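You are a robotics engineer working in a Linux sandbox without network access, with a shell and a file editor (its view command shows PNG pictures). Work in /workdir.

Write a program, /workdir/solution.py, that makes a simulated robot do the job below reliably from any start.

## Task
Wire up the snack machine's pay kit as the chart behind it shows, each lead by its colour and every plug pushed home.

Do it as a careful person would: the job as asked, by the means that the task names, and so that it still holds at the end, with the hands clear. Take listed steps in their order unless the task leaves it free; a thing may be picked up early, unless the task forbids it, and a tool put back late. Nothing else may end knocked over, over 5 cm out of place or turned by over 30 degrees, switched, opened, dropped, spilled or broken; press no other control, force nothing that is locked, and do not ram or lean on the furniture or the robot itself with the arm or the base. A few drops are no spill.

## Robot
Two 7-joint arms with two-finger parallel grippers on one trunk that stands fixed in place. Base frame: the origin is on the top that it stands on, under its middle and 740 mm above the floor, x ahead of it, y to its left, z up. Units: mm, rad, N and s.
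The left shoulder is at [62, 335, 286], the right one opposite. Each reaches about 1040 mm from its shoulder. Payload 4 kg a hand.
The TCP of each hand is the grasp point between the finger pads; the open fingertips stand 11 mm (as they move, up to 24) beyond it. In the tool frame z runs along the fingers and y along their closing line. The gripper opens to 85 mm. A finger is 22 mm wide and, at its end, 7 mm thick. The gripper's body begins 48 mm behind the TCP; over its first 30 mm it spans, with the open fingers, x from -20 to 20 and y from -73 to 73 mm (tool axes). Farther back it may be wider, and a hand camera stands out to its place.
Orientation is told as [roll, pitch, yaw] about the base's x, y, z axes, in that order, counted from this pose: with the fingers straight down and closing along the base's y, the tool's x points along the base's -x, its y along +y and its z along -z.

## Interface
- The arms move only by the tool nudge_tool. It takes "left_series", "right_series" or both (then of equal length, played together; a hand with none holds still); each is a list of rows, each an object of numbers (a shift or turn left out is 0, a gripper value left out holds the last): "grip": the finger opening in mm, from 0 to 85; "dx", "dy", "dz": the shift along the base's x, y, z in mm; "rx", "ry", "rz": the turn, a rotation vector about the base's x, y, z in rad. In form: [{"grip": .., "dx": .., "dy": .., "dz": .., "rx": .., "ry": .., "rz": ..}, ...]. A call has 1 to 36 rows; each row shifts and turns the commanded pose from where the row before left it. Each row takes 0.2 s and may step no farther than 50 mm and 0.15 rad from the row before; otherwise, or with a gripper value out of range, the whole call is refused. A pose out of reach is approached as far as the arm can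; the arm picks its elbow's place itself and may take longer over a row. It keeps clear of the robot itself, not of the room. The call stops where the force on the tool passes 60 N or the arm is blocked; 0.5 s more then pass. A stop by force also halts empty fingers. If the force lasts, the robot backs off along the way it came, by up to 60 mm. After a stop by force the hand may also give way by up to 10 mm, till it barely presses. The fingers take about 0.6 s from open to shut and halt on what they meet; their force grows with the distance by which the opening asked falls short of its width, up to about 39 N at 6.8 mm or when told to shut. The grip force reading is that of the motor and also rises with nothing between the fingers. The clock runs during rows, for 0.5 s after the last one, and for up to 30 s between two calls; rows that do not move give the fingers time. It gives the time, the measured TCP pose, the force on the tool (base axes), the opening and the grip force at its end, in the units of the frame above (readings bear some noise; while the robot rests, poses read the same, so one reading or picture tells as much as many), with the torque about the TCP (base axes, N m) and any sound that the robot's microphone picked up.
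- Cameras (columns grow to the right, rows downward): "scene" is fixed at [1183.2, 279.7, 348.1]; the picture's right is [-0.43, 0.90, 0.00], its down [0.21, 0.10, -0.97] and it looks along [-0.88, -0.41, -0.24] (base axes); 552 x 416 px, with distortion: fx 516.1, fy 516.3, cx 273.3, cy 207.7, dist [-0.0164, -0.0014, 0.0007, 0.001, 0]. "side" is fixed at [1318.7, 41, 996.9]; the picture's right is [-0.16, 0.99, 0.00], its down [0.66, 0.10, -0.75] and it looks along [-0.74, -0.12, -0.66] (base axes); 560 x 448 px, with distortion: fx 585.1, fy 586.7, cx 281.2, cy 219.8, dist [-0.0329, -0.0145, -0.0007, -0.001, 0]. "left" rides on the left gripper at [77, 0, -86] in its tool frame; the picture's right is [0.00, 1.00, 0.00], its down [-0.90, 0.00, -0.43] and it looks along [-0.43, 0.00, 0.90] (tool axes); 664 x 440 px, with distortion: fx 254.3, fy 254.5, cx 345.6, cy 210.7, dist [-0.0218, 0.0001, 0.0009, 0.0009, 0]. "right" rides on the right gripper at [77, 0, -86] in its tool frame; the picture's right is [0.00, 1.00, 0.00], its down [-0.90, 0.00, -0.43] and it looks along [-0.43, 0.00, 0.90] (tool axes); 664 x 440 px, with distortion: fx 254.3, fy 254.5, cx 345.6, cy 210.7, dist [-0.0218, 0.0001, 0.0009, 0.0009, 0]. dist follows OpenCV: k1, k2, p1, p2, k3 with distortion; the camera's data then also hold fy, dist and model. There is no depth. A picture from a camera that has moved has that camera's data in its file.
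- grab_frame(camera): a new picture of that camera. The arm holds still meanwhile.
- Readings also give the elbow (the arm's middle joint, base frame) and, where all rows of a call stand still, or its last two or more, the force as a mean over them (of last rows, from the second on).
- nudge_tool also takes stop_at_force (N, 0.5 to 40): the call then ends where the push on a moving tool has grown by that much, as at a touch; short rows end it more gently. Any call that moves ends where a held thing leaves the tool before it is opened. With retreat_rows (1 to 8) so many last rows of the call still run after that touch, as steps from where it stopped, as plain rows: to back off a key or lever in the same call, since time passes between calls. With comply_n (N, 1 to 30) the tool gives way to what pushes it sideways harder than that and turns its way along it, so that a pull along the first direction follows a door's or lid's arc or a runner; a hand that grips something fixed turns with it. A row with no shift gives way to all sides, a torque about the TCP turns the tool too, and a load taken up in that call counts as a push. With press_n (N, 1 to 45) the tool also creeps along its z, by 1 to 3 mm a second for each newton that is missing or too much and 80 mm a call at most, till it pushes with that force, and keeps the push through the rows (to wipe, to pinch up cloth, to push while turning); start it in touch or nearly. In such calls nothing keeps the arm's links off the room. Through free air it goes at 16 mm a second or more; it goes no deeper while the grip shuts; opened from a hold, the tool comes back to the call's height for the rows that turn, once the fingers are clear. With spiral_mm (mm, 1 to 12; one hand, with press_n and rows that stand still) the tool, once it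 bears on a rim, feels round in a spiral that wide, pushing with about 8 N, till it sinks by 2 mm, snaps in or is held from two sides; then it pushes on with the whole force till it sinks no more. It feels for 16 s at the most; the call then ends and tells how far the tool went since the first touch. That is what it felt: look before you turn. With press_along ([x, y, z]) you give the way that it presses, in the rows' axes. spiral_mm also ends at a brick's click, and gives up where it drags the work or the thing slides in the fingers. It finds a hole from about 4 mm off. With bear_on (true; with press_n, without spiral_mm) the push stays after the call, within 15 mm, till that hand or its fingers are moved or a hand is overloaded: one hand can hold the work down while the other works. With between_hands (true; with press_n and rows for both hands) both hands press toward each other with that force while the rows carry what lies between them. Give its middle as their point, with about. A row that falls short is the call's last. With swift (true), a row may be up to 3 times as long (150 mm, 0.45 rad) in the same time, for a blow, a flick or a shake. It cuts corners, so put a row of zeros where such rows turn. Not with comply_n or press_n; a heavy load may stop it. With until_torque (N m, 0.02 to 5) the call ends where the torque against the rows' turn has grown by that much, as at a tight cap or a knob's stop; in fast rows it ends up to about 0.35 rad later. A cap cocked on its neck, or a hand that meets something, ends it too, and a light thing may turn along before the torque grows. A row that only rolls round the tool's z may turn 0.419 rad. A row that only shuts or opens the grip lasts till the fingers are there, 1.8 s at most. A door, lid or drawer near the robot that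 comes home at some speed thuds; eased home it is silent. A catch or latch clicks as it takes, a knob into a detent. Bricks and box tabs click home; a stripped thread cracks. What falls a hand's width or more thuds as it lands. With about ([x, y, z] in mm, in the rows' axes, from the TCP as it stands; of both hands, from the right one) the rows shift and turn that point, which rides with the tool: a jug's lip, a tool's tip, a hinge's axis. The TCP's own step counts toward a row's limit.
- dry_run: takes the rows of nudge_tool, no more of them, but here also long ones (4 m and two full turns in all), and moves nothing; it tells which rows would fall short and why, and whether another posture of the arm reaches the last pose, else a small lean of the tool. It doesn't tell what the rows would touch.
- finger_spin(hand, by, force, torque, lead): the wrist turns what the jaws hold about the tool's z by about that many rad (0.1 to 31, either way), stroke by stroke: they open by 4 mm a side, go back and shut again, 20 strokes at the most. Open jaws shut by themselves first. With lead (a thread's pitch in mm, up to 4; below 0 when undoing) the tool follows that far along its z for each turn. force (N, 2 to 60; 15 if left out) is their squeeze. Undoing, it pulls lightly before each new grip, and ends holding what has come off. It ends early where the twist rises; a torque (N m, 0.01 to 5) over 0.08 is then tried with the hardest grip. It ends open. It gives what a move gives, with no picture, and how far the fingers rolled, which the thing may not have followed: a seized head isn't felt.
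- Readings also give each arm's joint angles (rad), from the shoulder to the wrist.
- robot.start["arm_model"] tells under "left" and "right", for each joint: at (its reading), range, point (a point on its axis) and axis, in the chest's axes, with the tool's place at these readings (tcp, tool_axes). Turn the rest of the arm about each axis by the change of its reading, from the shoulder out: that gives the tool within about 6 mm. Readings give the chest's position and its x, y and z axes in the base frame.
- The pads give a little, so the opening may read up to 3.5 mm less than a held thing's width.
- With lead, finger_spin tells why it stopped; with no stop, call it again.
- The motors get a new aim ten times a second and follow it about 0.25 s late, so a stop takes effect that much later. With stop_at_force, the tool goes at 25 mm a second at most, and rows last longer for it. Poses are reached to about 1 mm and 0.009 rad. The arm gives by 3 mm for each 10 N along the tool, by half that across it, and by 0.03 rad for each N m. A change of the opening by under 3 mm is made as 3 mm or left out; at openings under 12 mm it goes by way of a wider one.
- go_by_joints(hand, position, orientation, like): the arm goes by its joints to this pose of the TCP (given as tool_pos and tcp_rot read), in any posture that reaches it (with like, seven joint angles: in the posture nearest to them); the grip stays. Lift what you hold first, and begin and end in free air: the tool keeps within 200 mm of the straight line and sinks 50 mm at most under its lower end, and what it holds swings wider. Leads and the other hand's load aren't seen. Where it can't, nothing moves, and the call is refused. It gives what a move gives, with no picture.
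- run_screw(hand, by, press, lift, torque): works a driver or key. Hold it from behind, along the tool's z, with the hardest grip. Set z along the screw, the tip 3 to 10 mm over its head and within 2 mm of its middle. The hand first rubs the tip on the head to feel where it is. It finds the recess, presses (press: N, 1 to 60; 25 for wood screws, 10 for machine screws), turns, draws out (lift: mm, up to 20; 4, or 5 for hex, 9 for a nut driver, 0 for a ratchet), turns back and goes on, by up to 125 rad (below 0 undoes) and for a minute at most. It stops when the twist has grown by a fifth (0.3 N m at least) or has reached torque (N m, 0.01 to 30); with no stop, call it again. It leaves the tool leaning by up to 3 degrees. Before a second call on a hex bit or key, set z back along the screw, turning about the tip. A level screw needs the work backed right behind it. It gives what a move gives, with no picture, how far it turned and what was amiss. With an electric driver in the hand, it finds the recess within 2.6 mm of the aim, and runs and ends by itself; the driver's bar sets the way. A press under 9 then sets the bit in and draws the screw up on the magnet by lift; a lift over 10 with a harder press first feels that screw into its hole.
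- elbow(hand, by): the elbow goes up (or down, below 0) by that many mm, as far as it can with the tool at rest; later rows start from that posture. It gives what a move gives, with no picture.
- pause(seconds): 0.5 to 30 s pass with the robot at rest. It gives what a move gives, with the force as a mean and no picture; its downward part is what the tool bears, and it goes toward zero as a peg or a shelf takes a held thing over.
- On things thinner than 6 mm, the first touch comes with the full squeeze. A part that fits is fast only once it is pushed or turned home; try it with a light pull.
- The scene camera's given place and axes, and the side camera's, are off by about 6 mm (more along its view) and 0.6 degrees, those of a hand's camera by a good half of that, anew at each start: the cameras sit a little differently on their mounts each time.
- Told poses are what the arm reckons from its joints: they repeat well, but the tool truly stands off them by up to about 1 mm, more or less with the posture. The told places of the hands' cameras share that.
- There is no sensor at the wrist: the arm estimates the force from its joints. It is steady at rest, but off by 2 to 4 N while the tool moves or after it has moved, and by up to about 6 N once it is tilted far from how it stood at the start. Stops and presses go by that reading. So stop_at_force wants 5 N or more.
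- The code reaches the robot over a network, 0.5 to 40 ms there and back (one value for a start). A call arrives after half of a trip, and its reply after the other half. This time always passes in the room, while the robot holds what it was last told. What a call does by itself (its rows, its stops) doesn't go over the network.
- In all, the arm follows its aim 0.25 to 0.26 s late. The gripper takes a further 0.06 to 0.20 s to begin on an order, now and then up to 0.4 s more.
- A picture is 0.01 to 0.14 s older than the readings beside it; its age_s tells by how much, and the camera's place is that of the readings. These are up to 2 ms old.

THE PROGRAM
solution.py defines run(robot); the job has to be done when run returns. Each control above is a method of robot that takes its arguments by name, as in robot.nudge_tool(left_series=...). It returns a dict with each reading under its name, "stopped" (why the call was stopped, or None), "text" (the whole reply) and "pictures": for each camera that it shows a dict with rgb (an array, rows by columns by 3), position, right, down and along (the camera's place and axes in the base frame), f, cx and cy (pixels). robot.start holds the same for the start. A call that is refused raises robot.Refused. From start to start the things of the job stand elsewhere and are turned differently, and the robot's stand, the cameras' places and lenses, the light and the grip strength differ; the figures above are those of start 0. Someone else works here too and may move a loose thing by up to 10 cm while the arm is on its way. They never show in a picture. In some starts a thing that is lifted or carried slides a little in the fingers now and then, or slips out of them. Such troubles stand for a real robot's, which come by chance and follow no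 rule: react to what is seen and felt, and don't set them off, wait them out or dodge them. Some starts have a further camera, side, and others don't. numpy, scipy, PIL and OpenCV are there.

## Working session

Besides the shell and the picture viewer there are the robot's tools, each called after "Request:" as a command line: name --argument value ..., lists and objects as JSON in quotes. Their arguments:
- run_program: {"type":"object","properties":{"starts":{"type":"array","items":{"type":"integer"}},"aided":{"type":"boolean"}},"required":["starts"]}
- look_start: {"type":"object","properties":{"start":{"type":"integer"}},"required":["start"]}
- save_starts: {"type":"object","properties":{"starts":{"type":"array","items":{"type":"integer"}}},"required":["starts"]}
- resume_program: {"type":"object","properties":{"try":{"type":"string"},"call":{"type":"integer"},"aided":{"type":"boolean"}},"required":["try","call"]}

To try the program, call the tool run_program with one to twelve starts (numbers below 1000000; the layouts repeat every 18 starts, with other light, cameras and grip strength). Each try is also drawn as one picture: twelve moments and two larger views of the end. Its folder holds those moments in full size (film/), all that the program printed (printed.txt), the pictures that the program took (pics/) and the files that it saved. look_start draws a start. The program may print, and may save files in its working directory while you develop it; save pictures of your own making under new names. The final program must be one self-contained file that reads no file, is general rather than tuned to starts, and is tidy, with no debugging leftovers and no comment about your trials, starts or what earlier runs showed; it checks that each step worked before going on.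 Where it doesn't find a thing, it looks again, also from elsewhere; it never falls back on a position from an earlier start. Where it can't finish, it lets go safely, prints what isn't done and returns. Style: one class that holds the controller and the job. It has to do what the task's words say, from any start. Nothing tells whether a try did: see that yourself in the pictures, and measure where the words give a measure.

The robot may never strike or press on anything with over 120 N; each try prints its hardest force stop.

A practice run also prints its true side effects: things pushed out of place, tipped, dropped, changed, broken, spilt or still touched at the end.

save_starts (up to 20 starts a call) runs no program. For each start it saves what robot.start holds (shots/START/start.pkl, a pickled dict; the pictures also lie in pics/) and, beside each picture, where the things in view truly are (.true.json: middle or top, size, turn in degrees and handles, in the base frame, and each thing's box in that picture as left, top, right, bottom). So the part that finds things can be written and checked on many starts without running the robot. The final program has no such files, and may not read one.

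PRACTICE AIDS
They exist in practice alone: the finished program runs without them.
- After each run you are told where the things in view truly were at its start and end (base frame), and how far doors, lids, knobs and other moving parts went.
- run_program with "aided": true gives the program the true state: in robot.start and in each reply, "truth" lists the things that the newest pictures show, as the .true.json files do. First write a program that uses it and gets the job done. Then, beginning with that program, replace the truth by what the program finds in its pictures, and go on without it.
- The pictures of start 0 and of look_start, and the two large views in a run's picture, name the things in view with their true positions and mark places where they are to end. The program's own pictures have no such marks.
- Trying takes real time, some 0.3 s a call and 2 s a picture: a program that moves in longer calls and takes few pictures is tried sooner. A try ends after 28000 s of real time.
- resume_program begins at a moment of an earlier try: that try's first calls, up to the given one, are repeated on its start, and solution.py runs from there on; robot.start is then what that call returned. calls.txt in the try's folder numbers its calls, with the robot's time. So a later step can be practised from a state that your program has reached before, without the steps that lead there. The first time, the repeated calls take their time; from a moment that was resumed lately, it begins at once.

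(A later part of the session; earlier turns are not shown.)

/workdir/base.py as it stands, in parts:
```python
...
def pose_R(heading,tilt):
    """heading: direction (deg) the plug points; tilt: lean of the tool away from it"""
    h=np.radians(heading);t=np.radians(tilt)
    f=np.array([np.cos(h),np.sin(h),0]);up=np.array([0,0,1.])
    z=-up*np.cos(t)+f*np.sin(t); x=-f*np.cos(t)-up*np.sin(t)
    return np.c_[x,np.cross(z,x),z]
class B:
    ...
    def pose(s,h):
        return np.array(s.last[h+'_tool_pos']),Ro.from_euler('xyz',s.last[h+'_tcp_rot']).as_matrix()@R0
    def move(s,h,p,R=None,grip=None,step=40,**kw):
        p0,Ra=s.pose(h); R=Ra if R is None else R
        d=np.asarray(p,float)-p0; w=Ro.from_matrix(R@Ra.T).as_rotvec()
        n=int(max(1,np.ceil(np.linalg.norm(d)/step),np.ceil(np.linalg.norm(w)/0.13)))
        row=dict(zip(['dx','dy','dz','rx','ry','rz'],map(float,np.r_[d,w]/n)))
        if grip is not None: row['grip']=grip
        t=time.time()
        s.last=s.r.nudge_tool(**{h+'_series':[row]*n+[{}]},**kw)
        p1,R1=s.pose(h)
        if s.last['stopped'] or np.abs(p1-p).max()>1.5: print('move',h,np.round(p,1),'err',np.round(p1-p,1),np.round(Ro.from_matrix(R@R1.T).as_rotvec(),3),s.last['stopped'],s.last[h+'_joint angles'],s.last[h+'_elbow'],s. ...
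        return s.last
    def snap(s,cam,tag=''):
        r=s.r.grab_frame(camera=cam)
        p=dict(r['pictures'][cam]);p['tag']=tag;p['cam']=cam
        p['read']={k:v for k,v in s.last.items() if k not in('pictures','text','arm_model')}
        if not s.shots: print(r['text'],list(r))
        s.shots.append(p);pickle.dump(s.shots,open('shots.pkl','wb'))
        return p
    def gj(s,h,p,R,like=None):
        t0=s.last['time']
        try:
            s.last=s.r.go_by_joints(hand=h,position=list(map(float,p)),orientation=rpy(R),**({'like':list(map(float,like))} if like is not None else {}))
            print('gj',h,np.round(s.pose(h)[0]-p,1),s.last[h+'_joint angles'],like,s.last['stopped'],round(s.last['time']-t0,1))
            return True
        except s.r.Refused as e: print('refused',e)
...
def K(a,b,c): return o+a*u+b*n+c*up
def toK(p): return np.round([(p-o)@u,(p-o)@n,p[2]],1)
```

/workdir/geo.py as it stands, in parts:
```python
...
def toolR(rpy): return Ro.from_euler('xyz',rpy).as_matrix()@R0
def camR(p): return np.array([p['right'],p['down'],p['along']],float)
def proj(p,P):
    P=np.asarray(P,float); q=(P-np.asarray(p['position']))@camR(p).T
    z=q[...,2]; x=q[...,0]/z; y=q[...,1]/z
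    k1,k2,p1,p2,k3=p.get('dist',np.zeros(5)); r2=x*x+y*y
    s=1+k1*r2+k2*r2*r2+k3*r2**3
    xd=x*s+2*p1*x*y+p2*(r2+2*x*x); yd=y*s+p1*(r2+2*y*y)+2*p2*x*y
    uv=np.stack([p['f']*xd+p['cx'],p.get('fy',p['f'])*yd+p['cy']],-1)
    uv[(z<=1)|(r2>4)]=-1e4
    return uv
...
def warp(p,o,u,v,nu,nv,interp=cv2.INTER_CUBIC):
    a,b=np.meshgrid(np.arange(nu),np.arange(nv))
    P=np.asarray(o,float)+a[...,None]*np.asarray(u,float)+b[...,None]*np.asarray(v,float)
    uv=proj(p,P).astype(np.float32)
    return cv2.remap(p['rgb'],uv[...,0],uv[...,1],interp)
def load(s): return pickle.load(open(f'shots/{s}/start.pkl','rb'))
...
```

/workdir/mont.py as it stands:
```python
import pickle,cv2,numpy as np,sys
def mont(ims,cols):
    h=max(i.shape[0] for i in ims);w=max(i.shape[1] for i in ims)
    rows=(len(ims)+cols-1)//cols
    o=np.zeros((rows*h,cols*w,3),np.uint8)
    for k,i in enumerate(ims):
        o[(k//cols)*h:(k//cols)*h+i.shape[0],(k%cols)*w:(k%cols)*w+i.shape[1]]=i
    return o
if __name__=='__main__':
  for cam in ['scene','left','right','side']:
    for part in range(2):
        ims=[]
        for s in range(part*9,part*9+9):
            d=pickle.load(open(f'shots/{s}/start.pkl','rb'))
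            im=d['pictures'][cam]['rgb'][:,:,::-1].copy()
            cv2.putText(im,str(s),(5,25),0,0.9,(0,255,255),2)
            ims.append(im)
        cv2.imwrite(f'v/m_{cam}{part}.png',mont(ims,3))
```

View /workdir/v/a.png

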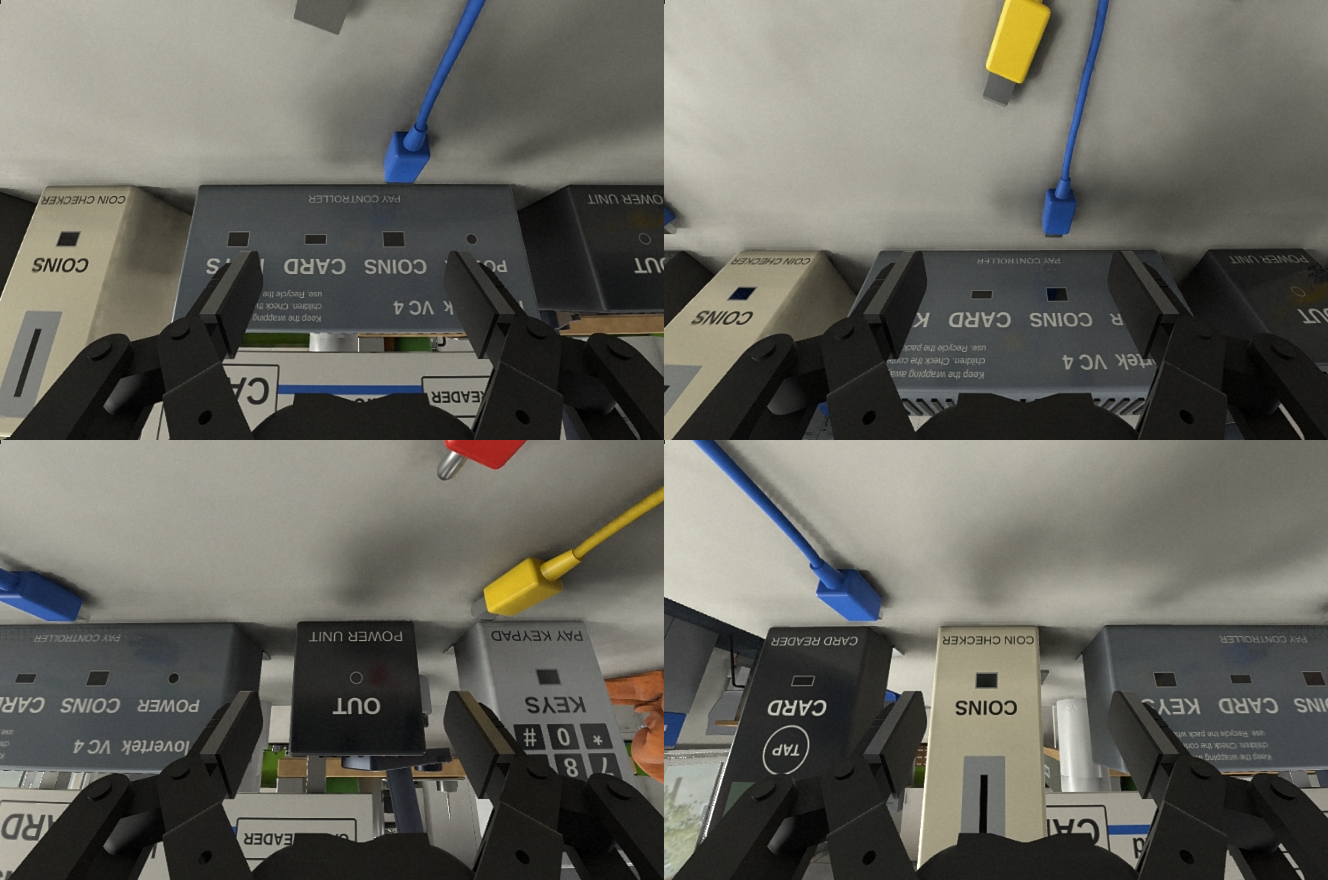

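View /workdir/v/b.png

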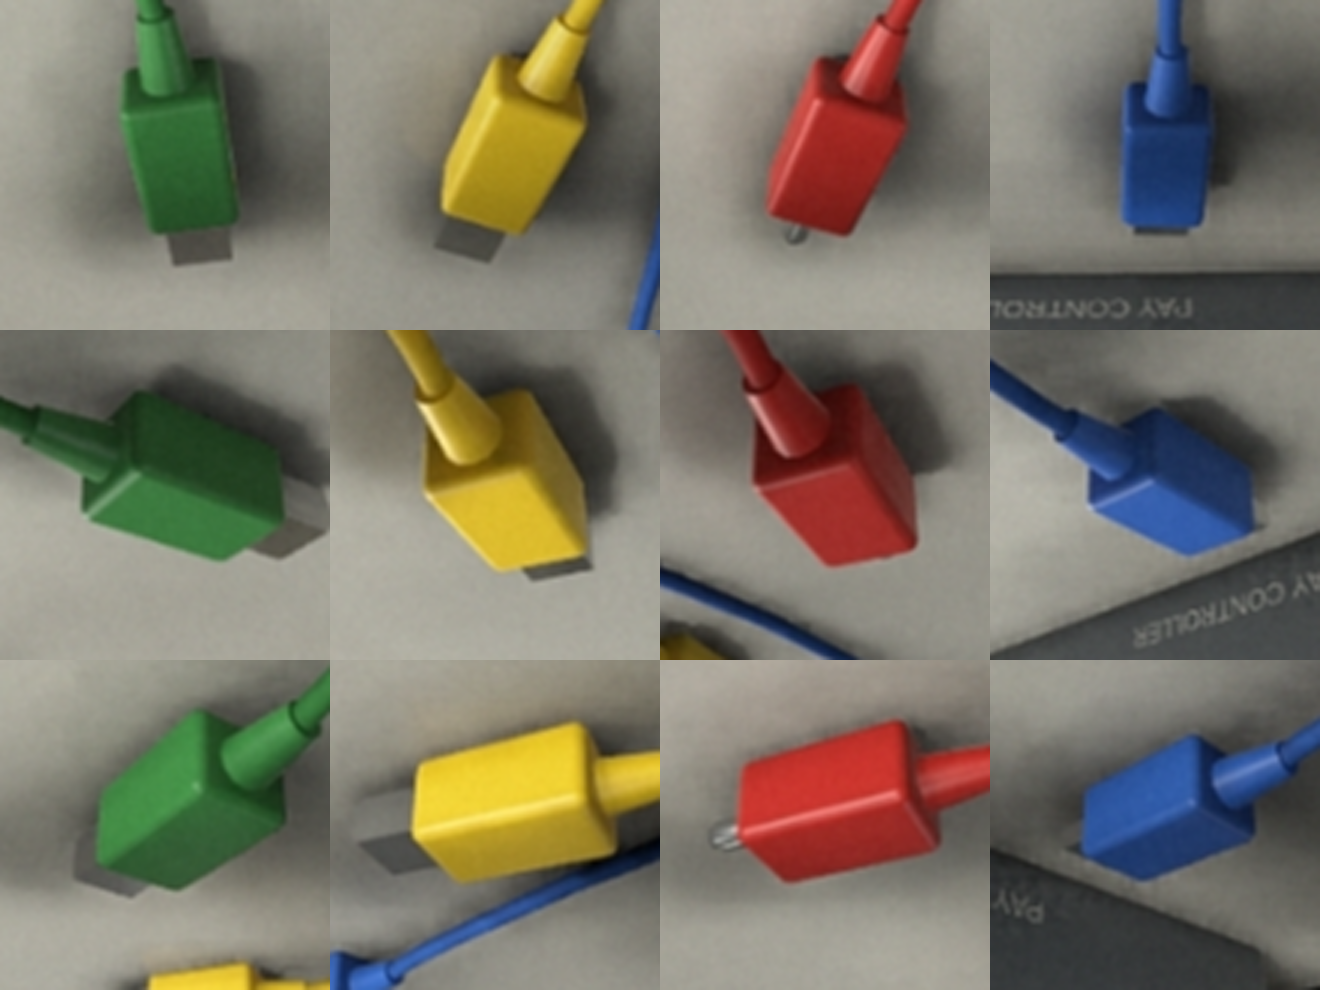

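```bash
cd /workdir; cat > ba.py <<'E'
from geo import *
from scipy.optimize import least_squares
from mont import mont
S=pickle.load(open('runs/004_start0/shots.pkl','rb'))
F=[p for p in S if p['tag']=='face']
up=np.array([0,0,1.])
def fixed(p,x):
    R=toolR(p['read'][p['cam']+'_tcp_rot']);q=dict(p)
    q['position']=np.array(p['position'])+R@x[:3]
    W=Ro.from_rotvec(R@x[3:6]/100).as_matrix()
    C=camR(p);U,_,V=np.linalg.svd(C);C=U@V
    for k,v in zip(('right','down','along'),C): q[k]=W@v
    return q
def axes(k):
    u=np.array([np.cos(k[2]),np.sin(k[2]),0]);return np.array([k[0],k[1],0]),u,np.array([u[1],-u[0],0])
SU=[-310,-190,-75,-25,25,75,190,310]
marks=[(a,36,11,8) for a in SU]+[(a,54,22,8) for a in SU]+[(a,9,30,5) for a in(-310,-190,0,190,310)]
def patch(p,k,m,pad,s=4):
    o,u,n=axes(k);a,z,w,h=m
    g=warp(p,o+(a-w-pad)*u+(z+h+pad)*up,u/s,-up/s,2*s*(w+pad)+1,2*s*(h+pad)+1).astype(np.float32).mean(2)
    return g
def visible(p,k,m):
    o,u,n=axes(k);a,z,w,h=m
    uv=proj(p,np.array([o+(a+i*(w+3))*u+(z+j*(h+2))*up for i in(-1,-.5,0,.5,1) for j in(-1,1)]))
    if uv.min()<2 or uv[:,0].max()>660 or uv[:,1].max()>400: return 0
    dx=np.abs(uv[:,0]-352)
    if ((uv[:,1]>248)&(dx>88)&(dx<135+np.maximum(0,uv[:,1]-300)*2.5)).any(): return 0
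    return np.linalg.norm(uv[1]-uv[0])/(2*h+4)*np.linalg.norm(uv[8]-uv[0])/(2*w+6)
if __name__=='__main__':
  x=np.zeros(6);k=np.array([311.4,39.2,np.pi/4])
  for it in range(3):
    G=[fixed(p,x) for p in F];obs=[]
    for j,m in enumerate(marks):
        v=np.array([visible(p,k,m) for p in G])
        if (v>0.5).sum()<2: continue
        T=patch(G[v.argmax()],k,m,0)
        for i in np.flatnonzero(v>0.5):
            pad=7 if it==0 else 3
            r=cv2.matchTemplate(patch(G[i],k,m,pad),T,cv2.TM_CCOEFF_NORMED);b,a=np.unravel_index(r.argmax(),r.shape)
            if r.max()<0.8 or min(a,b)==0 or max(a,b)==r.shape[0]-1: continue
            da=(r[b,a+1]-r[b,a-1])/2/(2*r[b,a]-r[b,a+1]-r[b,a-1]);db=(r[b+1,a]-r[b-1,a])/2/(2*r[b,a]-r[b+1,a]-r[b-1,a])
            o,u,n=axes(k);P=o+(m[0]+(a+da)/4-pad)*u+(m[1]-(b+db)/4+pad)*up
            obs.append((i,j,proj(G[i],P[None])[0]))
    def res(v):
        o,u,n=axes(np.r_[v[6:8],v[8]/100]);M=v[9:9+2*len(marks)].reshape(-1,2);E=v[9+2*len(marks):].reshape(-1,6)
        H=[fixed(p,v[:6]+e) for p,e in zip(F,E)]
        r=[proj(H[i],(o+(marks[j][0]+M[j,0])*u+(marks[j][1]+M[j,1])*up)[None])[0]-uv for i,j,uv in obs]
        return np.r_[np.ravel(r)/0.15,M.ravel()/5,v[:3]/4,v[3:6]/0.6,(E/[.3,.3,.3,.08,.08,.08]).ravel()]
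    s=least_squares(res,np.r_[x,k[:2],k[2]*100,np.zeros(2*len(marks)+6*len(F))],loss='soft_l1',max_nfev=12)
    x=s.x[:6];k=np.r_[s.x[6:8],s.x[8]/100]
    np.set_printoptions(precision=2,suppress=True,linewidth=150)
    print(len(obs),x,k,np.std(s.fun[:2*len(obs)])*.15,np.sqrt(np.diag(np.linalg.inv(s.jac.T@s.jac)))[:9])
  E=s.x[9+2*len(marks):].reshape(-1,6);print(E.std(0))
  pickle.dump((x,k,E),open('ba.pkl','wb'))
  G=[fixed(p,x+e) for p,e in zip(F,E)];ims=[]
  for a in SU:
    m=(a,36,11,8);v=np.array([visible(p,k,m) for p in G]);w=(v/v.max())**3
    o,u,n=axes(k)
    im=sum(wi*warp(p,o+(a-12)*u+46*up,u/14,-up/14,336,280).astype(float) for p,wi in zip(G,w))/w.sum()
    im=np.clip((im-im.min())/(im.max()-im.min()),0,1)**.7*255;im=im[:,:,::-1].astype(np.uint8).copy()
    for t in range(-10,11,2): cv2.line(im,(168+14*t,0),(168+14*t,20 if t==0 else 8),(0,0,255));cv2.line(im,(0,140+14*t),(20 if t==0 else 8,140+14*t),(0,0,255))
    ims.append(im)
  cv2.imwrite('v/a.png',mont(ims,4))
E
time python3 ba.py
```

```text
102 [-0.7  -0.32  2.26 -0.11 -0.5  -0.05] [312.3   38.75   0.79] 1.1444147580267012 [0.78 1.01 0.62 0.15 0.27 0.16 1.17 1.25 0.23]
91 [-1.09 -0.49  3.11 -0.13 -0.67 -0.08] [312.65  38.55   0.79] 0.5583925892873315 [0.61 0.67 0.57 0.14 0.19 0.13 0.98 1.   0.19]
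110 [-1.48 -0.63  3.86  0.01 -0.79  0.02] [313.1   38.68   0.79] 0.2673172354985913 [0.43 0.67 0.45 0.09 0.13 0.1  0.95 0.98 0.14]
[0.16 0.1  0.18 0.09 0.09 0.09]
real	0m13.349s
user	0m15.609s
sys	0m0.435s
```

View /workdir/v/a.png

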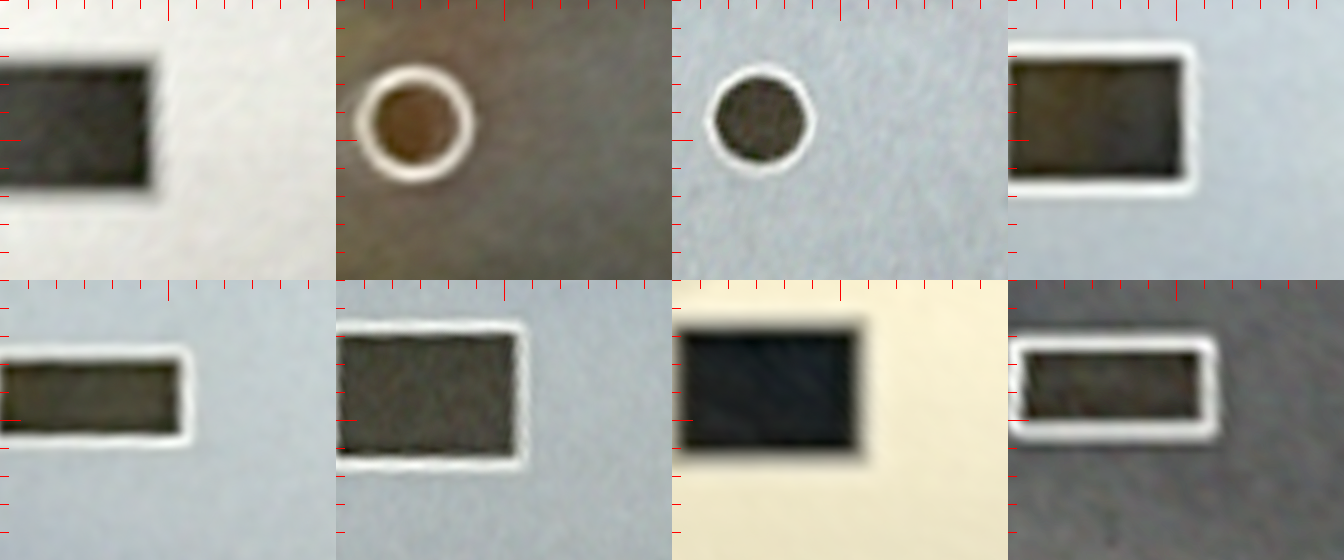

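```bash
cd /workdir; cat > fit.py <<'E'
from geo import *
up=np.array([0,0,1.])
SHAPE={'red':(6.5,None),'green':(13,9),'yellow':(13,9),'blue':(13,5)}
SOCK=[(-310,'yellow',.6),(-190,'red',.1),(-75,'red',.3),(-25,'green',.3),(25,'blue',.3),(75,'yellow',.3),(190,'green',.7),(310,'blue',.12)]
def socket_match(p,c,u,shape,face,pad,s=4):
    w,h=shape;hw,hh=w/2+3,(h or w)/2+3
    nw,nh=int(hw*s),int(hh*s)
    a,b=np.meshgrid(np.arange(-nw,nw+1)/s,np.arange(-nh,nh+1)/s)
    d=np.hypot(a,b)-w/2 if h is None else np.maximum(np.abs(a)-w/2,np.abs(b)-h/2)
    T=face+(.5-face)*np.clip(.5-(d-1)*s,0,1)+(.1-.5)*np.clip(.5-d*s,0,1)
    q=proj(p,np.array([c,c+u,c+up]));sx,sy=[0.8*s/np.linalg.norm(q[i]-q[0]) for i in(1,2)]
    T=cv2.GaussianBlur(T.astype(np.float32),(0,0),sx,sigmaY=sy,borderType=cv2.BORDER_REPLICATE)
    k=int(pad*s)
    g=warp(p,c-(nw+k)/s*u+(nh+k)/s*up,u/s,-up/s,2*(nw+k)+1,2*(nh+k)+1).astype(np.float32).min(2)
    r=cv2.matchTemplate(g,T,cv2.TM_CCOEFF_NORMED);j,i=np.unravel_index(r[1:-1,1:-1].argmax(),(2*k-1,2*k-1));i+=1;j+=1
    di=(r[j,i+1]-r[j,i-1])/2/max(1e-6,2*r[j,i]-r[j,i+1]-r[j,i-1]);dj=(r[j+1,i]-r[j-1,i])/2/max(1e-6,2*r[j,i]-r[j+1,i]-r[j-1,i])
    return c+(i+np.clip(di,-1,1)-k)/s*u-(j+np.clip(dj,-1,1)-k)/s*up,r[j,i]
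def hue(rgb,col):
    r,g,b=np.moveaxis(rgb.astype(np.float32),-1,0)
    return {'red':r-np.maximum(g,b),'green':g-np.maximum(r,b),'blue':b-np.maximum(r,g),'yellow':np.minimum(r,g)-b}[col]
D=np.array([[np.cos(a)*np.cos(b),np.sin(a)*np.cos(b),np.sin(b)] for a in np.linspace(0,np.pi/2,4) for b in np.linspace(0,np.pi/2,4)])
SG=np.array([[i,j,k] for i in(-1,1) for j in(-1,1) for k in(-1,1)])
def body(dim):
    L,W,H,r=dim[:4];return (SG[:,None]*(np.array([L,W,H])/2-r+r*D)).reshape(-1,3)
def boot(dim):
    a=np.linspace(0,2*np.pi,16,endpoint=False)
    return np.concatenate([np.c_[0*a+x,r*np.cos(a),r*np.sin(a)] for x,r in((-dim[0]/2,dim[5]),(-dim[0]/2-dim[4],dim[6]))])
def outline(p,R,t,dim,step=2.):
    out=[];hulls=[]
    parts=[body(dim),boot(dim)]
    for X in parts:
        uv=proj(p,X@R.T+t).astype(np.float32);i=cv2.convexHull(uv,returnPoints=False).ravel();hulls.append((i,uv[i]))
    off=0
    for k,(i,uv) in enumerate(hulls):
        e=np.roll(uv,-1,0)-uv;L=np.linalg.norm(e,axis=1);c=np.r_[0,np.cumsum(L)]
        s=np.arange(step/2,c[-1],step);j=np.searchsorted(c,s)-1;f=(s-c[j])/L[j]
        q=uv[j]+f[:,None]*e[j];nr=np.c_[e[j,1],-e[j,0]]/L[j,None]
        ok=np.array([cv2.pointPolygonTest(hulls[1-k][1],(float(a),float(b)),True)<-2.5 for a,b in q])
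        if k==1: ok&=L[j]>0.8*L.max()
        out.append((i[j][ok]+off,np.roll(i,-1)[j][ok]+off,f[ok],q[ok],nr[ok]));off+=len(parts[k])
    return [np.concatenate(x) for x in zip(*out)]
def edges(C,q,nr,rng):
    s=np.arange(-rng-1,rng+1.01,.5);P=(q[:,None]+s[None,:,None]*nr[:,None]).astype(np.float32)
    v=cv2.remap(C,P[...,0],P[...,1],cv2.INTER_CUBIC);g=v[:,:-2]-v[:,2:]
    j=g[:,1:-1].argmax(1)+1;i=np.arange(len(q));a,b,c=g[i,j-1],g[i,j],g[i,j+1]
    d=s[j+1]+.5*np.clip((c-a)/2/np.maximum(1e-6,2*b-a-c),-1,1)
    return q+d[:,None]*nr,b
E
cat > ba2.py <<'E'
from fit import *
from ba import S,F,fixed,axes,visible
from scipy.optimize import least_squares
from mont import mont
np.set_printoptions(precision=2,suppress=True,linewidth=150)
P=[p for p in S if p['tag']=='plug'];cols=['green','yellow','red','blue']
x,k,_=pickle.load(open('ba.pkl','rb'));k[:2]-=5.5*axes(k)[1][:2]
pl=np.array([[501,-52,145],[410,-59,113],[372,-150,114],[324,-14,132.]]);dim=np.array([26,17,15,1.5,14,4,2.8]);zs=37.3;su=np.zeros(8)
E=np.zeros((len(F)+len(P),6))
Rz=lambda a:Ro.from_euler('z',a,degrees=True).as_matrix()
for it in range(5):
    G=[fixed(p,x+e) for p,e in zip(F+P,E)];o,u,n=axes(k);obs=[];eo=[]
    for i,p in enumerate(G[:len(F)]):
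        for j,(a,c,f) in enumerate(SOCK):
            if visible(p,k,(a,37,7,5))>0.7:
                q,r=socket_match(p,o+a*u+zs*up,u,SHAPE[c],f,4)
                if r>0.75: obs.append((i,j,proj(p,q[None])[0]))
    for i,p in enumerate(G[len(F):]):
        j=i//3;a,b,f,q,nr=outline(p,Rz(pl[j,2]),np.r_[pl[j,:2],7.5],dim)
        q,g=edges(hue(p['rgb'],cols[j]),q,nr,[8,4,2,2,2][it]);ok=g>0.3*np.median(g)
        eo.append((i+len(F),j,a[ok],b[ok],f[ok,None],q[ok],nr[ok]))
    def res(v):
        o,u,n=axes(np.r_[v[6:8],v[8]/100]);pl=v[17:29].reshape(4,3);E=v[37:].reshape(-1,6);X=np.r_[body(v[10:17]),boot(v[10:17])]
        H=[fixed(p,v[:6]+e) for p,e in zip(F+P,E)]
        r=[proj(H[i],(o+(SOCK[j][0]+v[29+j])*u+v[9]*up)[None])[0]-uv for i,j,uv in obs]
        r2=[((proj(H[i],(X[a]*(1-f)+X[b]*f)@Rz(pl[j,2]).T+np.r_[pl[j,:2],v[12]/2])-q)*nr).sum(1) for i,j,a,b,f,q,nr in eo]
        return np.r_[np.ravel(r)/0.15,np.concatenate(r2)/0.6,v[29:37]/[2,2,.1,.1,.1,.1,2,2],v[:3]/4,v[3:6]/0.6,(v[14]-14)/.1,(E/[.3,.3,.3,.08,.08,.08]).ravel()]
    s=least_squares(res,np.r_[x,k[:2],k[2]*100,zs,dim,pl.ravel(),su,E.ravel()],loss='soft_l1',max_nfev=6);v=s.x
    x=v[:6];k=np.r_[v[6:8],v[8]/100];zs=v[9];dim=v[10:17];pl=v[17:29].reshape(4,3);su=v[29:37];E=v[37:].reshape(-1,6)
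    print(len(obs),x,k[:2],np.degrees(k[2]),zs,dim,np.std(s.fun[:2*len(obs)])*.15,np.median(np.abs(s.fun[2*len(obs):-200]))*.6)
print(pl,su,E.std(0),np.sqrt(np.diag(np.linalg.inv(s.jac.T@s.jac)))[:17])
pickle.dump((x,k,E,pl,dim),open('ba2.pkl','wb'))
ims=[]
for i,p in enumerate([fixed(p,x+e) for p,e in zip(P,E[len(F):])]):
    j=i//3;R=Rz(pl[j,2]);t=np.r_[pl[j,:2],7.5]
    if i%3==2:
        z={0:12,1:12,2:7.5,3:10}[j]
        im=warp(p,t-35*R[:,0]+15*R[:,1]+(z-7.5)*up,R[:,0]/10,-R[:,1]/10,700,300)[:,:,::-1].copy()
        for a in range(-34,35,2): cv2.line(im,(350+a*10,0),(350+a*10,300 if a%10==0 else 12),(255,255,255))
        ims.append(im)
cv2.imwrite('v/a.png',mont(ims,2))
E
time python3 ba2.py
```

```text
55 [-2.68 -1.47  4.    0.59 -1.44  0.25] [309.5   35.01] 45.032395791360216 38.29200488338345 [25.91 16.92 14.06  1.71 14.01  4.07  2.92] 2.063851323847653 1.6926139795505586
61 [-2.36 -1.18  4.2   0.07 -0.9   0.01] [309.58  35.16] 44.99032907658776 38.443427106904366 [26.01 16.97 14.26  1.56 14.01  4.09  2.9 ] 0.97239023419941 0.7792731198642471
60 [-2.44 -1.29  4.16  0.22 -1.03  0.15] [309.55  35.12] 45.0154839028187 38.410800174622025 [26.02 16.97 14.25  1.54 14.01  4.11  2.91] 0.6122792142794238 0.41631171770073394
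60 [-2.46 -1.63  4.16  0.05 -1.07  0.23] [309.65  35.41] 45.07760982534848 38.53856231468163 [26.52 16.77 14.33  1.31 14.    4.34  2.81] 0.21331542273558346 0.2463340765029407
60 [-2.59 -2.29  4.23 -0.09 -1.22  0.2 ] [309.86  36.08] 45.11078070593467 38.97407990618513 [27.42 16.77 14.53  1.68 14.    4.52  2.51] 0.1800385581868954 0.1886380438411305
[[ 501.09  -52.55  144.87]
 [ 410.48  -59.44  112.87]
 [ 372.5  -149.92  114.09]
 [ 323.94  -13.57  132.16]] [-0.01 -0.05 -0.01 -0.    0.04 -0.03 -0.02  0.54] [0.26 0.2  0.2  0.06 0.07 0.08] [0.22 0.24 0.33 0.06 0.13 0.07 0.28 0.29 0.12 0.27 0.13 0.09 0.13 0.16 0.1  0.07 0.05]
real	0m9.702s
user	0m10.874s
sys	0m0.184s
```

View /workdir/v/a.png

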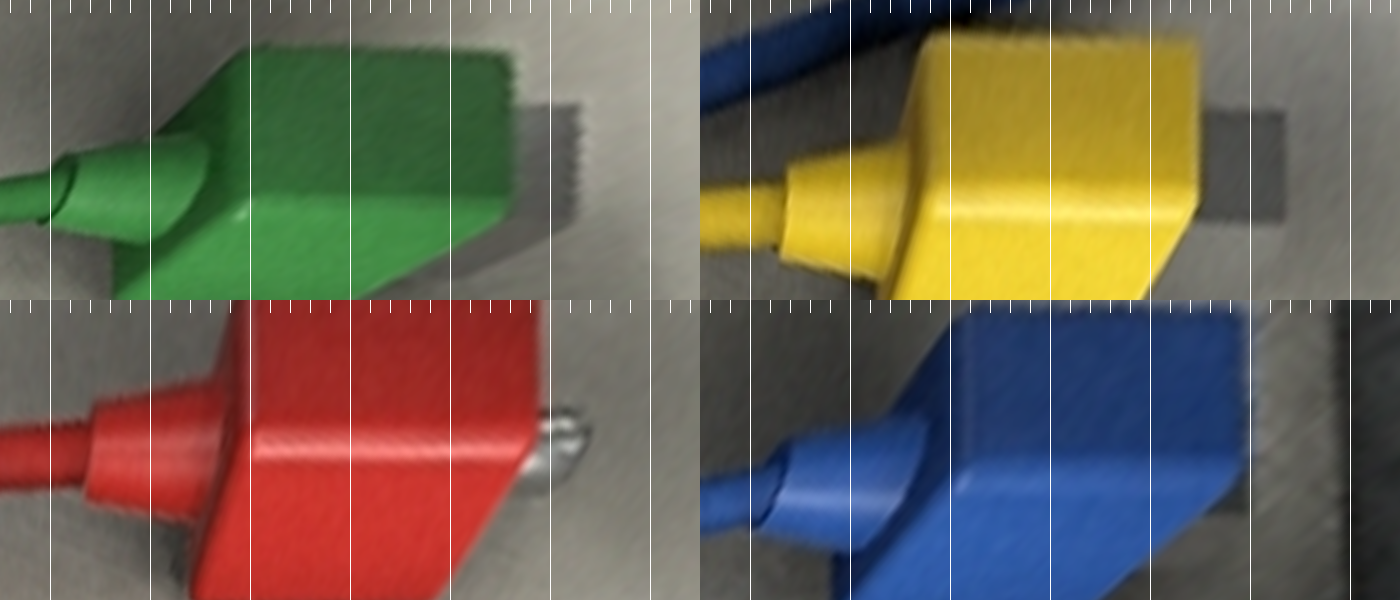

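```bash
cd /workdir; sed -i 's/for it in range(5)/for it in range(7)/; s/\[8,4,2,2,2\]/[8,4,2,2,2,2,2]/; s/max_nfev=6/max_nfev=25,x_scale="jac"/' ba2.py; time python3 ba2.py
```

```text
55 [-2.02 -1.07  4.15  0.   -0.94  0.23] [309.4  35. ] 45.13210859666477 37.9571021296785 [27.16 16.87 14.91  2.21 14.    4.51  2.74] 0.06544801882005785 0.26006434517386734
58 [-2.83 -2.78  4.07 -0.07 -1.16  0.2 ] [310.16  36.53] 45.132315451363915 39.173470763240196 [27.55 16.88 14.69  1.91 14.    4.65  2.35] 0.04765360567302352 0.17824230490951007
61 [-2.84 -2.83  4.05 -0.06 -1.14  0.2 ] [310.22  36.57] 45.12688190175545 39.16466870998387 [27.51 16.85 14.64  1.82 14.    4.68  2.31] 0.04702610034697212 0.1829624025077064
61 [-2.84 -2.84  4.06 -0.06 -1.15  0.2 ] [310.22  36.58] 45.12676966038379 39.16859824214793 [27.54 16.86 14.66  1.85 14.    4.68  2.3 ] 0.04732728810889332 0.17834292877172514
61 [-2.84 -2.85  4.05 -0.06 -1.15  0.2 ] [310.22  36.59] 45.126818837107116 39.17229239918634 [27.54 16.85 14.67  1.85 14.    4.69  2.3 ] 0.04728535556654503 0.17406308641073623
61 [-2.83 -2.85  4.05 -0.06 -1.15  0.2 ] [310.22  36.58] 45.126845265762164 39.17847733263374 [27.55 16.86 14.67  1.86 14.    4.68  2.3 ] 0.047519493504100216 0.17747996763116686
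61 [-2.84 -2.84  4.04 -0.06 -1.14  0.2 ] [310.21  36.57] 45.127274421489076 39.1791166271535 [27.54 16.86 14.67  1.86 14.    4.69  2.3 ] 0.04726945122608358 0.18234852998234755
[[ 501.57  -52.19  144.79]
 [ 410.88  -59.17  112.73]
 [ 372.98 -149.44  113.95]
 [ 324.23  -12.95  132.21]] [ 0.08 -0.07 -0.01 -0.02  0.03  0.01  0.21  0.69] [0.22 0.12 0.17 0.04 0.02 0.17] [0.19 0.2  0.33 0.06 0.12 0.07 0.28 0.27 0.11 0.25 0.13 0.08 0.12 0.14 0.1  0.07 0.06]
real	0m38.752s
user	0m44.497s
sys	0m0.127s
```

```bash
cd /workdir
cat >> base.py <<'E'
o=np.array([310.21,36.57,0]);_a=np.radians(45.127);u=np.array([np.cos(_a),np.sin(_a),0]);n=np.array([u[1],-u[0],0])
def fine(b,h,p,R=None,**kw):
    b.move(h,p,R,**kw)
    if np.abs(b.pose(h)[0]-p).max()>0.25: b.move(h,p,R)
def rep(b,h,tag,zp=0):
    p,R=b.pose(h);f=np.array(b.last[h+'_contact_force']);m=np.array(b.last[h+'_moment'])
    print(tag,toK(p+zp*R[:,2]),'F',np.round([f@u,f@n,f[2]],1),'M',np.round([m@u,m@n,m[2]],2),'w',b.last[h+'_gripper_width'],b.last[h+'_finger_force'],(b.last['stopped'] or '')[:150],{k:v for k,v in b.last.items() if not k.startswith(('left','right','chest','text','pic','stopped','time'))})
E
cat base.py > solution.py; cat >> solution.py <<'E'
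def run(robot):
    b=B(robot)
    b.move('left',[454,77,480]);b.move('left',[450,400,480])
    b.gj('right',[400,-200,300],pose_R(135,20),[-0.185, 0.291, -0.099, 1.599, -0.192, 1.527, -0.667])
    h='right';t=20;zp=22.1
    R=pose_R(144.8,t);P=np.array([501.57,-52.19,7.5])
    b.move(h,P-zp*R[:,2]+60*up,R,grip=32)
    fine(b,h,P-zp*R[:,2],R,step=15);b.snap(h,'pre');rep(b,h,'pre',zp)
    b.last=robot.nudge_tool(right_series=[{'grip':0},{},{}]);rep(b,h,'shut',zp);b.snap(h,'shut')
    b.move(h,P-zp*R[:,2]+60*up,R);rep(b,h,'lift',zp);b.snap(h,'lift')
    R=pose_R(135.127,t)
    at=lambda a,c,z:K(-25+a,c+14,39.2+z)-zp*R[:,2]
    b.move(h,at(0,60,20),R)
    for c in (40,25,16):
        fine(b,h,at(0,c,0),R);b.snap(h,f'front{c}')
    for a,z in ((0,4),(0,2.5),(0,1.5),(0,-2.5),(0,-1.5),(2.5,0),(1.5,0),(1,0),(0,0)):
        fine(b,h,at(a,16,z),R);rep(b,h,f'-- at {a} {z}',zp)
        b.move(h,at(a,-3,z),R,step=1.5,stop_at_force=10);rep(b,h,'   push',zp)
        if (a,z)!=(0,0): b.move(h,at(a,16,z),R,step=5)
    b.snap(h,'in')
    b.last=robot.nudge_tool(right_series=[{}]*5,press_n=30,press_along=list(-n));rep(b,h,'press',zp);print(b.last['text'][-300:])
    b.snap(h,'home')
    b.last=robot.nudge_tool(right_series=[{'grip':30},{},{}]);rep(b,h,'open',zp);b.snap(h,'open')
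    b.move(h,b.pose(h)[0]-60*R[:,2]);b.snap(h,'away')
E
```

```text
(no output)
```

Request:
run_program --starts '[0]'

```text
start 0: the program ran to its end; ended at 81 s after 62 calls; force stops 0; side effects: none; picture: runs/005_start0/film.png
truly, at the start (base frame, mm): red lead middle [354.0, -280.0, 5.0]; red plug middle [245.0, -209.0, 8.0], turned 25.0 degrees; red plug middle [372.0, -150.0, 8.0], turned 24.0 degrees; yellow lead middle [345.0, -260.0, 3.0]; yellow plug middle [154.0, -187.0, 8.0], turned 28.0 degrees; yellow plug middle [410.0, -59.0, 8.0], turned 23.0 degrees; green lead middle [631.0, -60.0, 3.0]; green plug middle [580.0, 63.0, 8.0], turned 53.0 degrees; green plug middle [501.0, -52.0, 8.0], turned 55.0 degrees; blue lead middle [529.0, -24.0, 3.0]; blue plug middle [526.0, 181.0, 8.0], turned 44.0 degrees; blue plug middle [324.0, -14.0, 8.0], turned 42.0 degrees
truly, at the end (base frame, mm): red lead middle [354.0, -280.0, 5.0]; red plug middle [245.0, -209.0, 8.0], turned 25.0 degrees; red plug middle [372.0, -150.0, 8.0], turned 24.0 degrees; yellow lead middle [345.0, -260.0, 3.0]; yellow plug middle [154.0, -187.0, 8.0], turned 28.0 degrees; yellow plug middle [410.0, -59.0, 8.0], turned 23.0 degrees; green lead middle [460.0, -58.0, 13.0]; green plug middle [571.0, 61.0, 8.0], turned -11.0 degrees; green plug middle [302.0, 10.0, 41.0], turned 45.0 degrees; blue lead middle [529.0, -24.0, 3.0]; blue plug middle [526.0, 181.0, 8.0], turned 44.0 degrees; blue plug middle [324.0, -14.0, 8.0], turned 42.0 degrees; leaflet middle [337.0, 109.0, -227.0], turned 45.0 degrees
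0.001 -0.001 -0.   ] stopped in row 9 (right hand): the force on the tool changed by as much as was asked; the commanded pose now lies on the row's line, as far along as the tool got [0.504, 0.665, -0.201, 1.944, -0.387, 0.623, -1.126] [288.9, -210.1, 617.9] [-3.0, 1.0, 0.6] [] 1.9
   push [-23.7  25.7  40.4] F [-1.4 -2.8  0.6] M [-0.42 -0.01  0.11] w 16.7 38.8 stopped in row 9 (right hand): the force on the tool changed by as much as was asked; the commanded pose now lies on the row's line, as far along as t {}
-- at 1 0 [-23.9  29.6  39. ] F [-2.3 -2.8 -0.7] M [-0.16  0.28 -0.32] w 16.7 38.9  {}
move right [306.4   6.5  60. ] err [ 10.8 -10.1   0.9] [-0.    -0.003 -0.   ] stopped in row 9 (right hand): the force on the tool changed by as much as was asked; the commanded pose now lies on the row's line, as far along as the tool got [0.503, 0.665, -0.201, 1.943, -0.389, 0.627, -1.122] [289.0, -209.9, 618.0] [-2.6, -1.7, 1.8] [] 1.8
   push [-23.6  25.7  40.1] F [-3.  -0.6  1.8] M [-0.07  0.23 -0.3 ] w 16.7 38.7 stopped in row 9 (right hand): the force on the tool changed by as much as was asked; the commanded pose now lies on the row's line, as far along as t {}
-- at 0 0 [-25.   29.9  39.2] F [-1.9 -2.8 -0.8] M [-0.3   0.04 -0.12] w 16.7 39.4  {}
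move right [305.7   5.8  60. ] err [ 6.5 -5.5  1.3] [0.003 0.001 0.005] stopped in row 13 (right hand): the force on the tool changed by as much as was asked; the commanded pose now lies on the row's line, as far along as the tool got [0.524, 0.66, -0.197, 1.951, -0.396, 0.614, -1.14] [285.1, -206.0, 619.0] [-3.1, 0.2, 1.9] [] 2.7
   push [-24.3  19.5  40.5] F [-2.  -2.3  1.9] M [-0.4   0.16 -0.13] w 16.7 38.6 stopped in row 13 (right hand): the force on the tool changed by as much as was asked; the commanded pose now lies on the row's line, as far along as  {}
press [-24.3  14.1  40.7] F [-6.4 28.3  5.8] M [-0.33 -0.01  0.19] w 16.7 38.5  {'heard': 'snap'}
force: 38.5
right_joint angles: [0.56, 0.649, -0.183, 1.96, -0.393, 0.599, -1.175]
right_elbow: [278.2, -200.1, 622.1]
right joints allow a turn about the tool's z of: [2.443, -5.76]
chest position: [0.1, -0.1, 285.9]
chest axes: [[1.0, 0.0, 0.0001], [0.0, 1.0, 0.0], [-0.0001, 0.0, 1.0]]
heard: snap
open [-24.3  14.4  40.8] F [-1.3 -2.8 -0.8] M [-0.09  0.18  0.01] w 29.6 0.1  {}
move right [322.7 -10.4 118.1] err [-13.6  12.6  -1.6] [-0.012 -0.012 -0.014] None [0.548, 0.539, -0.173, 1.913, -0.374, 0.764, -1.199] [246.0, -222.1, 646.8] [-2.6, 1.4, -1.1] [] 0.4
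```

```bash
cd /workdir; sed -i "s/if s.last\['stopped'\] or np.abs(p1-p).max()>1.5: print/if (s.last['stopped'] or np.abs(p1-p).max()>1.5) and not kw: print/; s/\[:150\]/[:25]/" base.py; grep -v '^move' runs/005_start0/printed.txt | cut -c1-100 | head -26; grep '^move' runs/005_start0/printed.txt | grep -v stopped | cut -c1-110; python3 -c "
from geo import *
from mont import mont
S=pickle.load(open('runs/005_start0/shots.pkl','rb'))
print([p['tag'] for p in S])
cv2.imwrite('v/a.png',mont([cv2.resize(p['rgb'][140:380,250:460,::-1],None,fx=1.6,fy=1.6,interpolation=cv2.INTER_CUBIC) for p in S],5))
"
```

```text
gj right [-0.2  0.2  0. ] [0.024, 0.295, -0.143, 1.597, -0.241, 1.463, -0.892] [-0.185, 0.291, -0.09
taken ['stopped', 'text', 'taken', 'pictures']
pre [ 72.7 198.4   8.2] F [-0.7 -1.4 -0.5] M [ 0.   -0.03  0.03] w 31.5 0.1  {}
shut [ 72.7 198.4   8.1] F [-0.7 -1.7 -0.6] M [-0.04 -0.03  0.02] w 16.7 38.9  {}
lift [ 72.  198.2  67.4] F [ 0.5 -1.6 -0.7] M [-0.2  -0.09  0.1 ] w 16.7 38.4  {}
-- at 0 4 [-25.   29.6  43. ] F [-2.3 -1.9 -1. ] M [-0.17  0.2  -0.08] w 16.7 38.9  {}
   push [-24.4  25.8  42.5] F [-1.3 -2.1 -4. ] M [-1.1  -0.05  0.02] w 16.7 39.1 stopped in row 8 (r
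-- at 0 2.5 [-25.1  29.8  41.6] F [-1.9 -2.5 -0.6] M [-0.33  0.2  -0.21] w 16.7 38.6  {}
   push [-24.4  19.6  41.1] F [-1.5 -1.3 -0.1] M [-0.18  0.35 -0.2 ] w 16.7 38.8 stopped in row 13 (
-- at 0 1.5 [-25.2  30.2  41.2] F [-0.9 -1.9 -1. ] M [-0.08 -0.03 -0.15] w 16.7 38.6  {}
   push [-24.2  19.2  40.7] F [-1.  -1.4 -1.7] M [-0.23  0.09 -0.03] w 16.7 38.7 stopped in row 13 (
-- at 0 -2.5 [-25.1  30.9  36.7] F [-1.1 -3.8  0. ] M [-0.67  0.13 -0.02] w 16.7 39.0  {}
   push [-24.8  27.2  36.5] F [-0.1 -1.3 -0.1] M [-0.37 -0.1   0.02] w 16.7 38.8 stopped in row 8 (r
-- at 0 -1.5 [-25.4  29.7  37.5] F [-1.9 -2.2 -0.5] M [-0.2   0.06 -0.03] w 16.7 38.2  {}
   push [-25.2  26.2  38.5] F [-1.1 -1.6  0.4] M [-0.22  0.13 -0.09] w 16.7 39.1 stopped in row 8 (r
-- at 2.5 0 [-22.4  29.7  39.4] F [-1.8 -2.3 -1. ] M [-0.2   0.17 -0.17] w 16.7 39.1  {}
   push [-21.8  27.5  39.4] F [-0.9 -1.2 -0.5] M [-0.25  0.11 -0.26] w 16.7 38.9 stopped in row 8 (r
-- at 1.5 0 [-23.2  30.   39.1] F [-1.5 -2.3 -0.4] M [-0.29  0.01 -0.2 ] w 16.7 38.3  {}
   push [-23.7  25.7  40.4] F [-1.4 -2.8  0.6] M [-0.42 -0.01  0.11] w 16.7 38.8 stopped in row 9 (r
-- at 1 0 [-23.9  29.6  39. ] F [-2.3 -2.8 -0.7] M [-0.16  0.28 -0.32] w 16.7 38.9  {}
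   push [-23.6  25.7  40.1] F [-3.  -0.6  1.8] M [-0.07  0.23 -0.3 ] w 16.7 38.7 stopped in row 9 (r
-- at 0 0 [-25.   29.9  39.2] F [-1.9 -2.8 -0.8] M [-0.3   0.04 -0.12] w 16.7 39.4  {}
   push [-24.3  19.5  40.5] F [-2.  -2.3  1.9] M [-0.4   0.16 -0.13] w 16.7 38.6 stopped in row 13 (
press [-24.3  14.1  40.7] F [-6.4 28.3  5.8] M [-0.33 -0.01  0.19] w 16.7 38.5  {'heard': 'snap'}
force: 38.5
right_joint angles: [0.56, 0.649, -0.183, 1.96, -0.393, 0.599, -1.175]
move right [322.7 -10.4 118.1] err [-13.6  12.6  -1.6] [-0.012 -0.012 -0.014] None [0.548, 0.539, -0.173, 1.91
['pre', 'shut', 'lift', 'front40', 'front25', 'front16', 'in', 'home', 'open', 'away']
```

View /workdir/v/a.png

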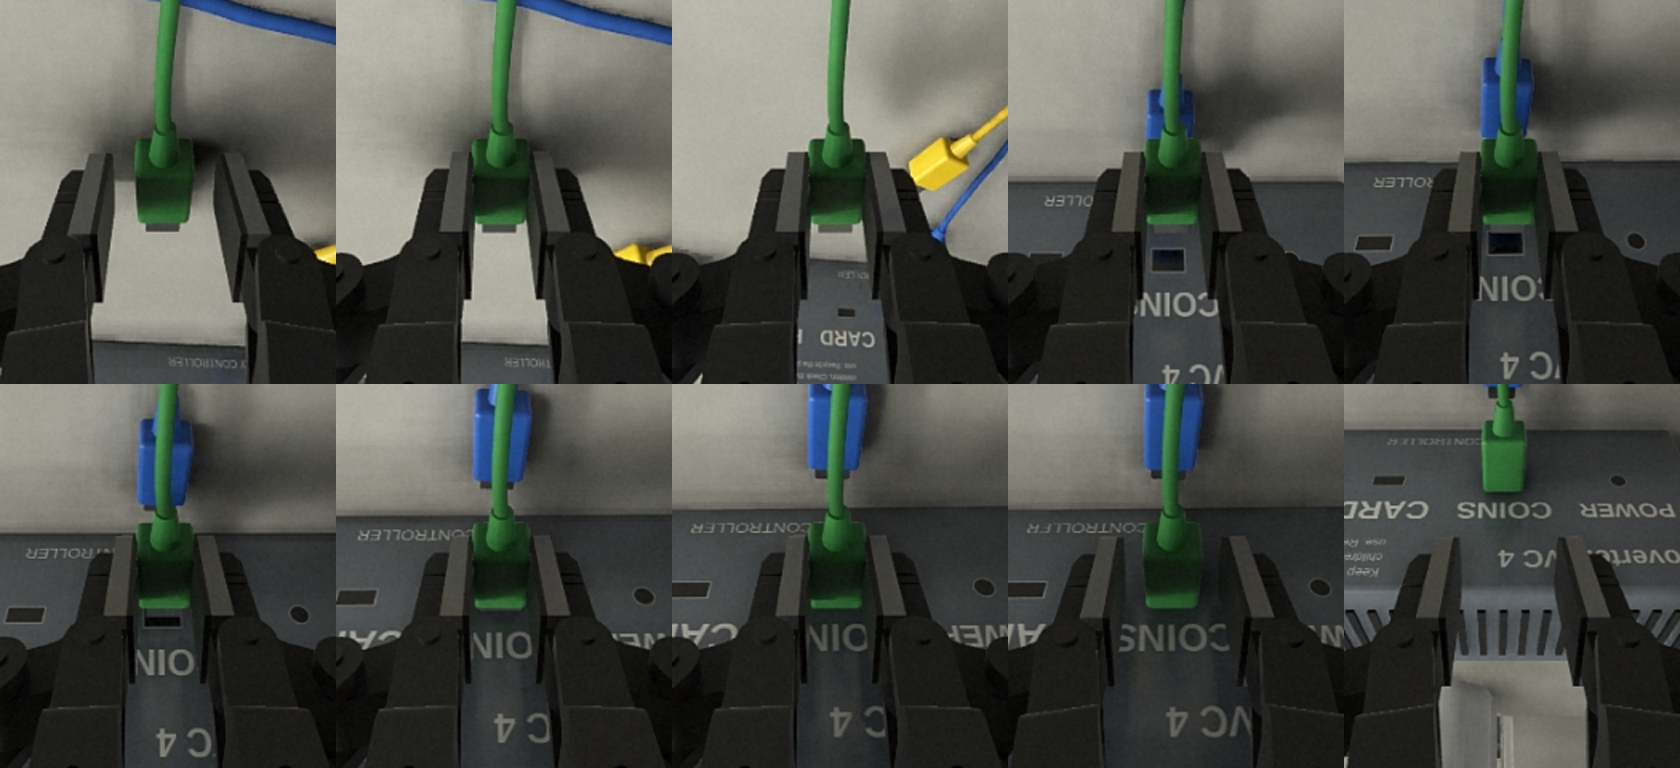

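```bash
cd /workdir
tail -12 runs/005_start0/calls.txt | cut -c1-150
cat base.py > solution.py; cat >> solution.py <<'E'
def run(robot):
    b=B(robot);h='right';zp=22.1;R=pose_R(135.127,20)
    def nd(tag,d,k=1,**kw):
        t=b.last['time']
        b.last=robot.nudge_tool(right_series=[dict(zip(['dx','dy','dz'],map(float,d)))]*k+[{}],**kw);rep(b,h,tag,zp)
        L=b.last['text'].split('\n');print('    ',round(b.last['time']-t,1),[l for l in L if not l.startswith(('left','right','chest','time'))])
    at=lambda a,c,z:K(-24.3+a,c+14,40.6+z)-zp*R[:,2]
    rep(b,h,'start',zp)
    fine(b,h,at(3,14,-2),R);rep(b,h,'at',zp)
    nd('touch',-n,8,stop_at_force=6)
    nd('spiral',0*n,3,press_n=12,press_along=list(-n),spiral_mm=5)
    nd('still',0*n);nd('back1',n);nd('back1',n)
    nd('push',-n*.7,20,stop_at_force=20);nd('still',0*n)
    nd('push',-n*.7,20,stop_at_force=30);nd('still',0*n)
    nd('pull',n*.4,3);nd('pull',n*.4,1);nd('pull',n*.4,1);nd('pull',n*.4,1);nd('pull',n*.4,1)
    b.snap(h)
E
```

```text
51 70.1 s nudge_tool
52 71.0 s nudge_tool
53 72.0 s nudge_tool
54 72.9 s nudge_tool
55 76.1 s nudge_tool
56 76.1 s grab_frame
57 77.7 s nudge_tool
58 77.7 s grab_frame
59 79.6 s nudge_tool
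60 79.7 s grab_frame
61 80.8 s nudge_tool
62 80.8 s grab_frame
```

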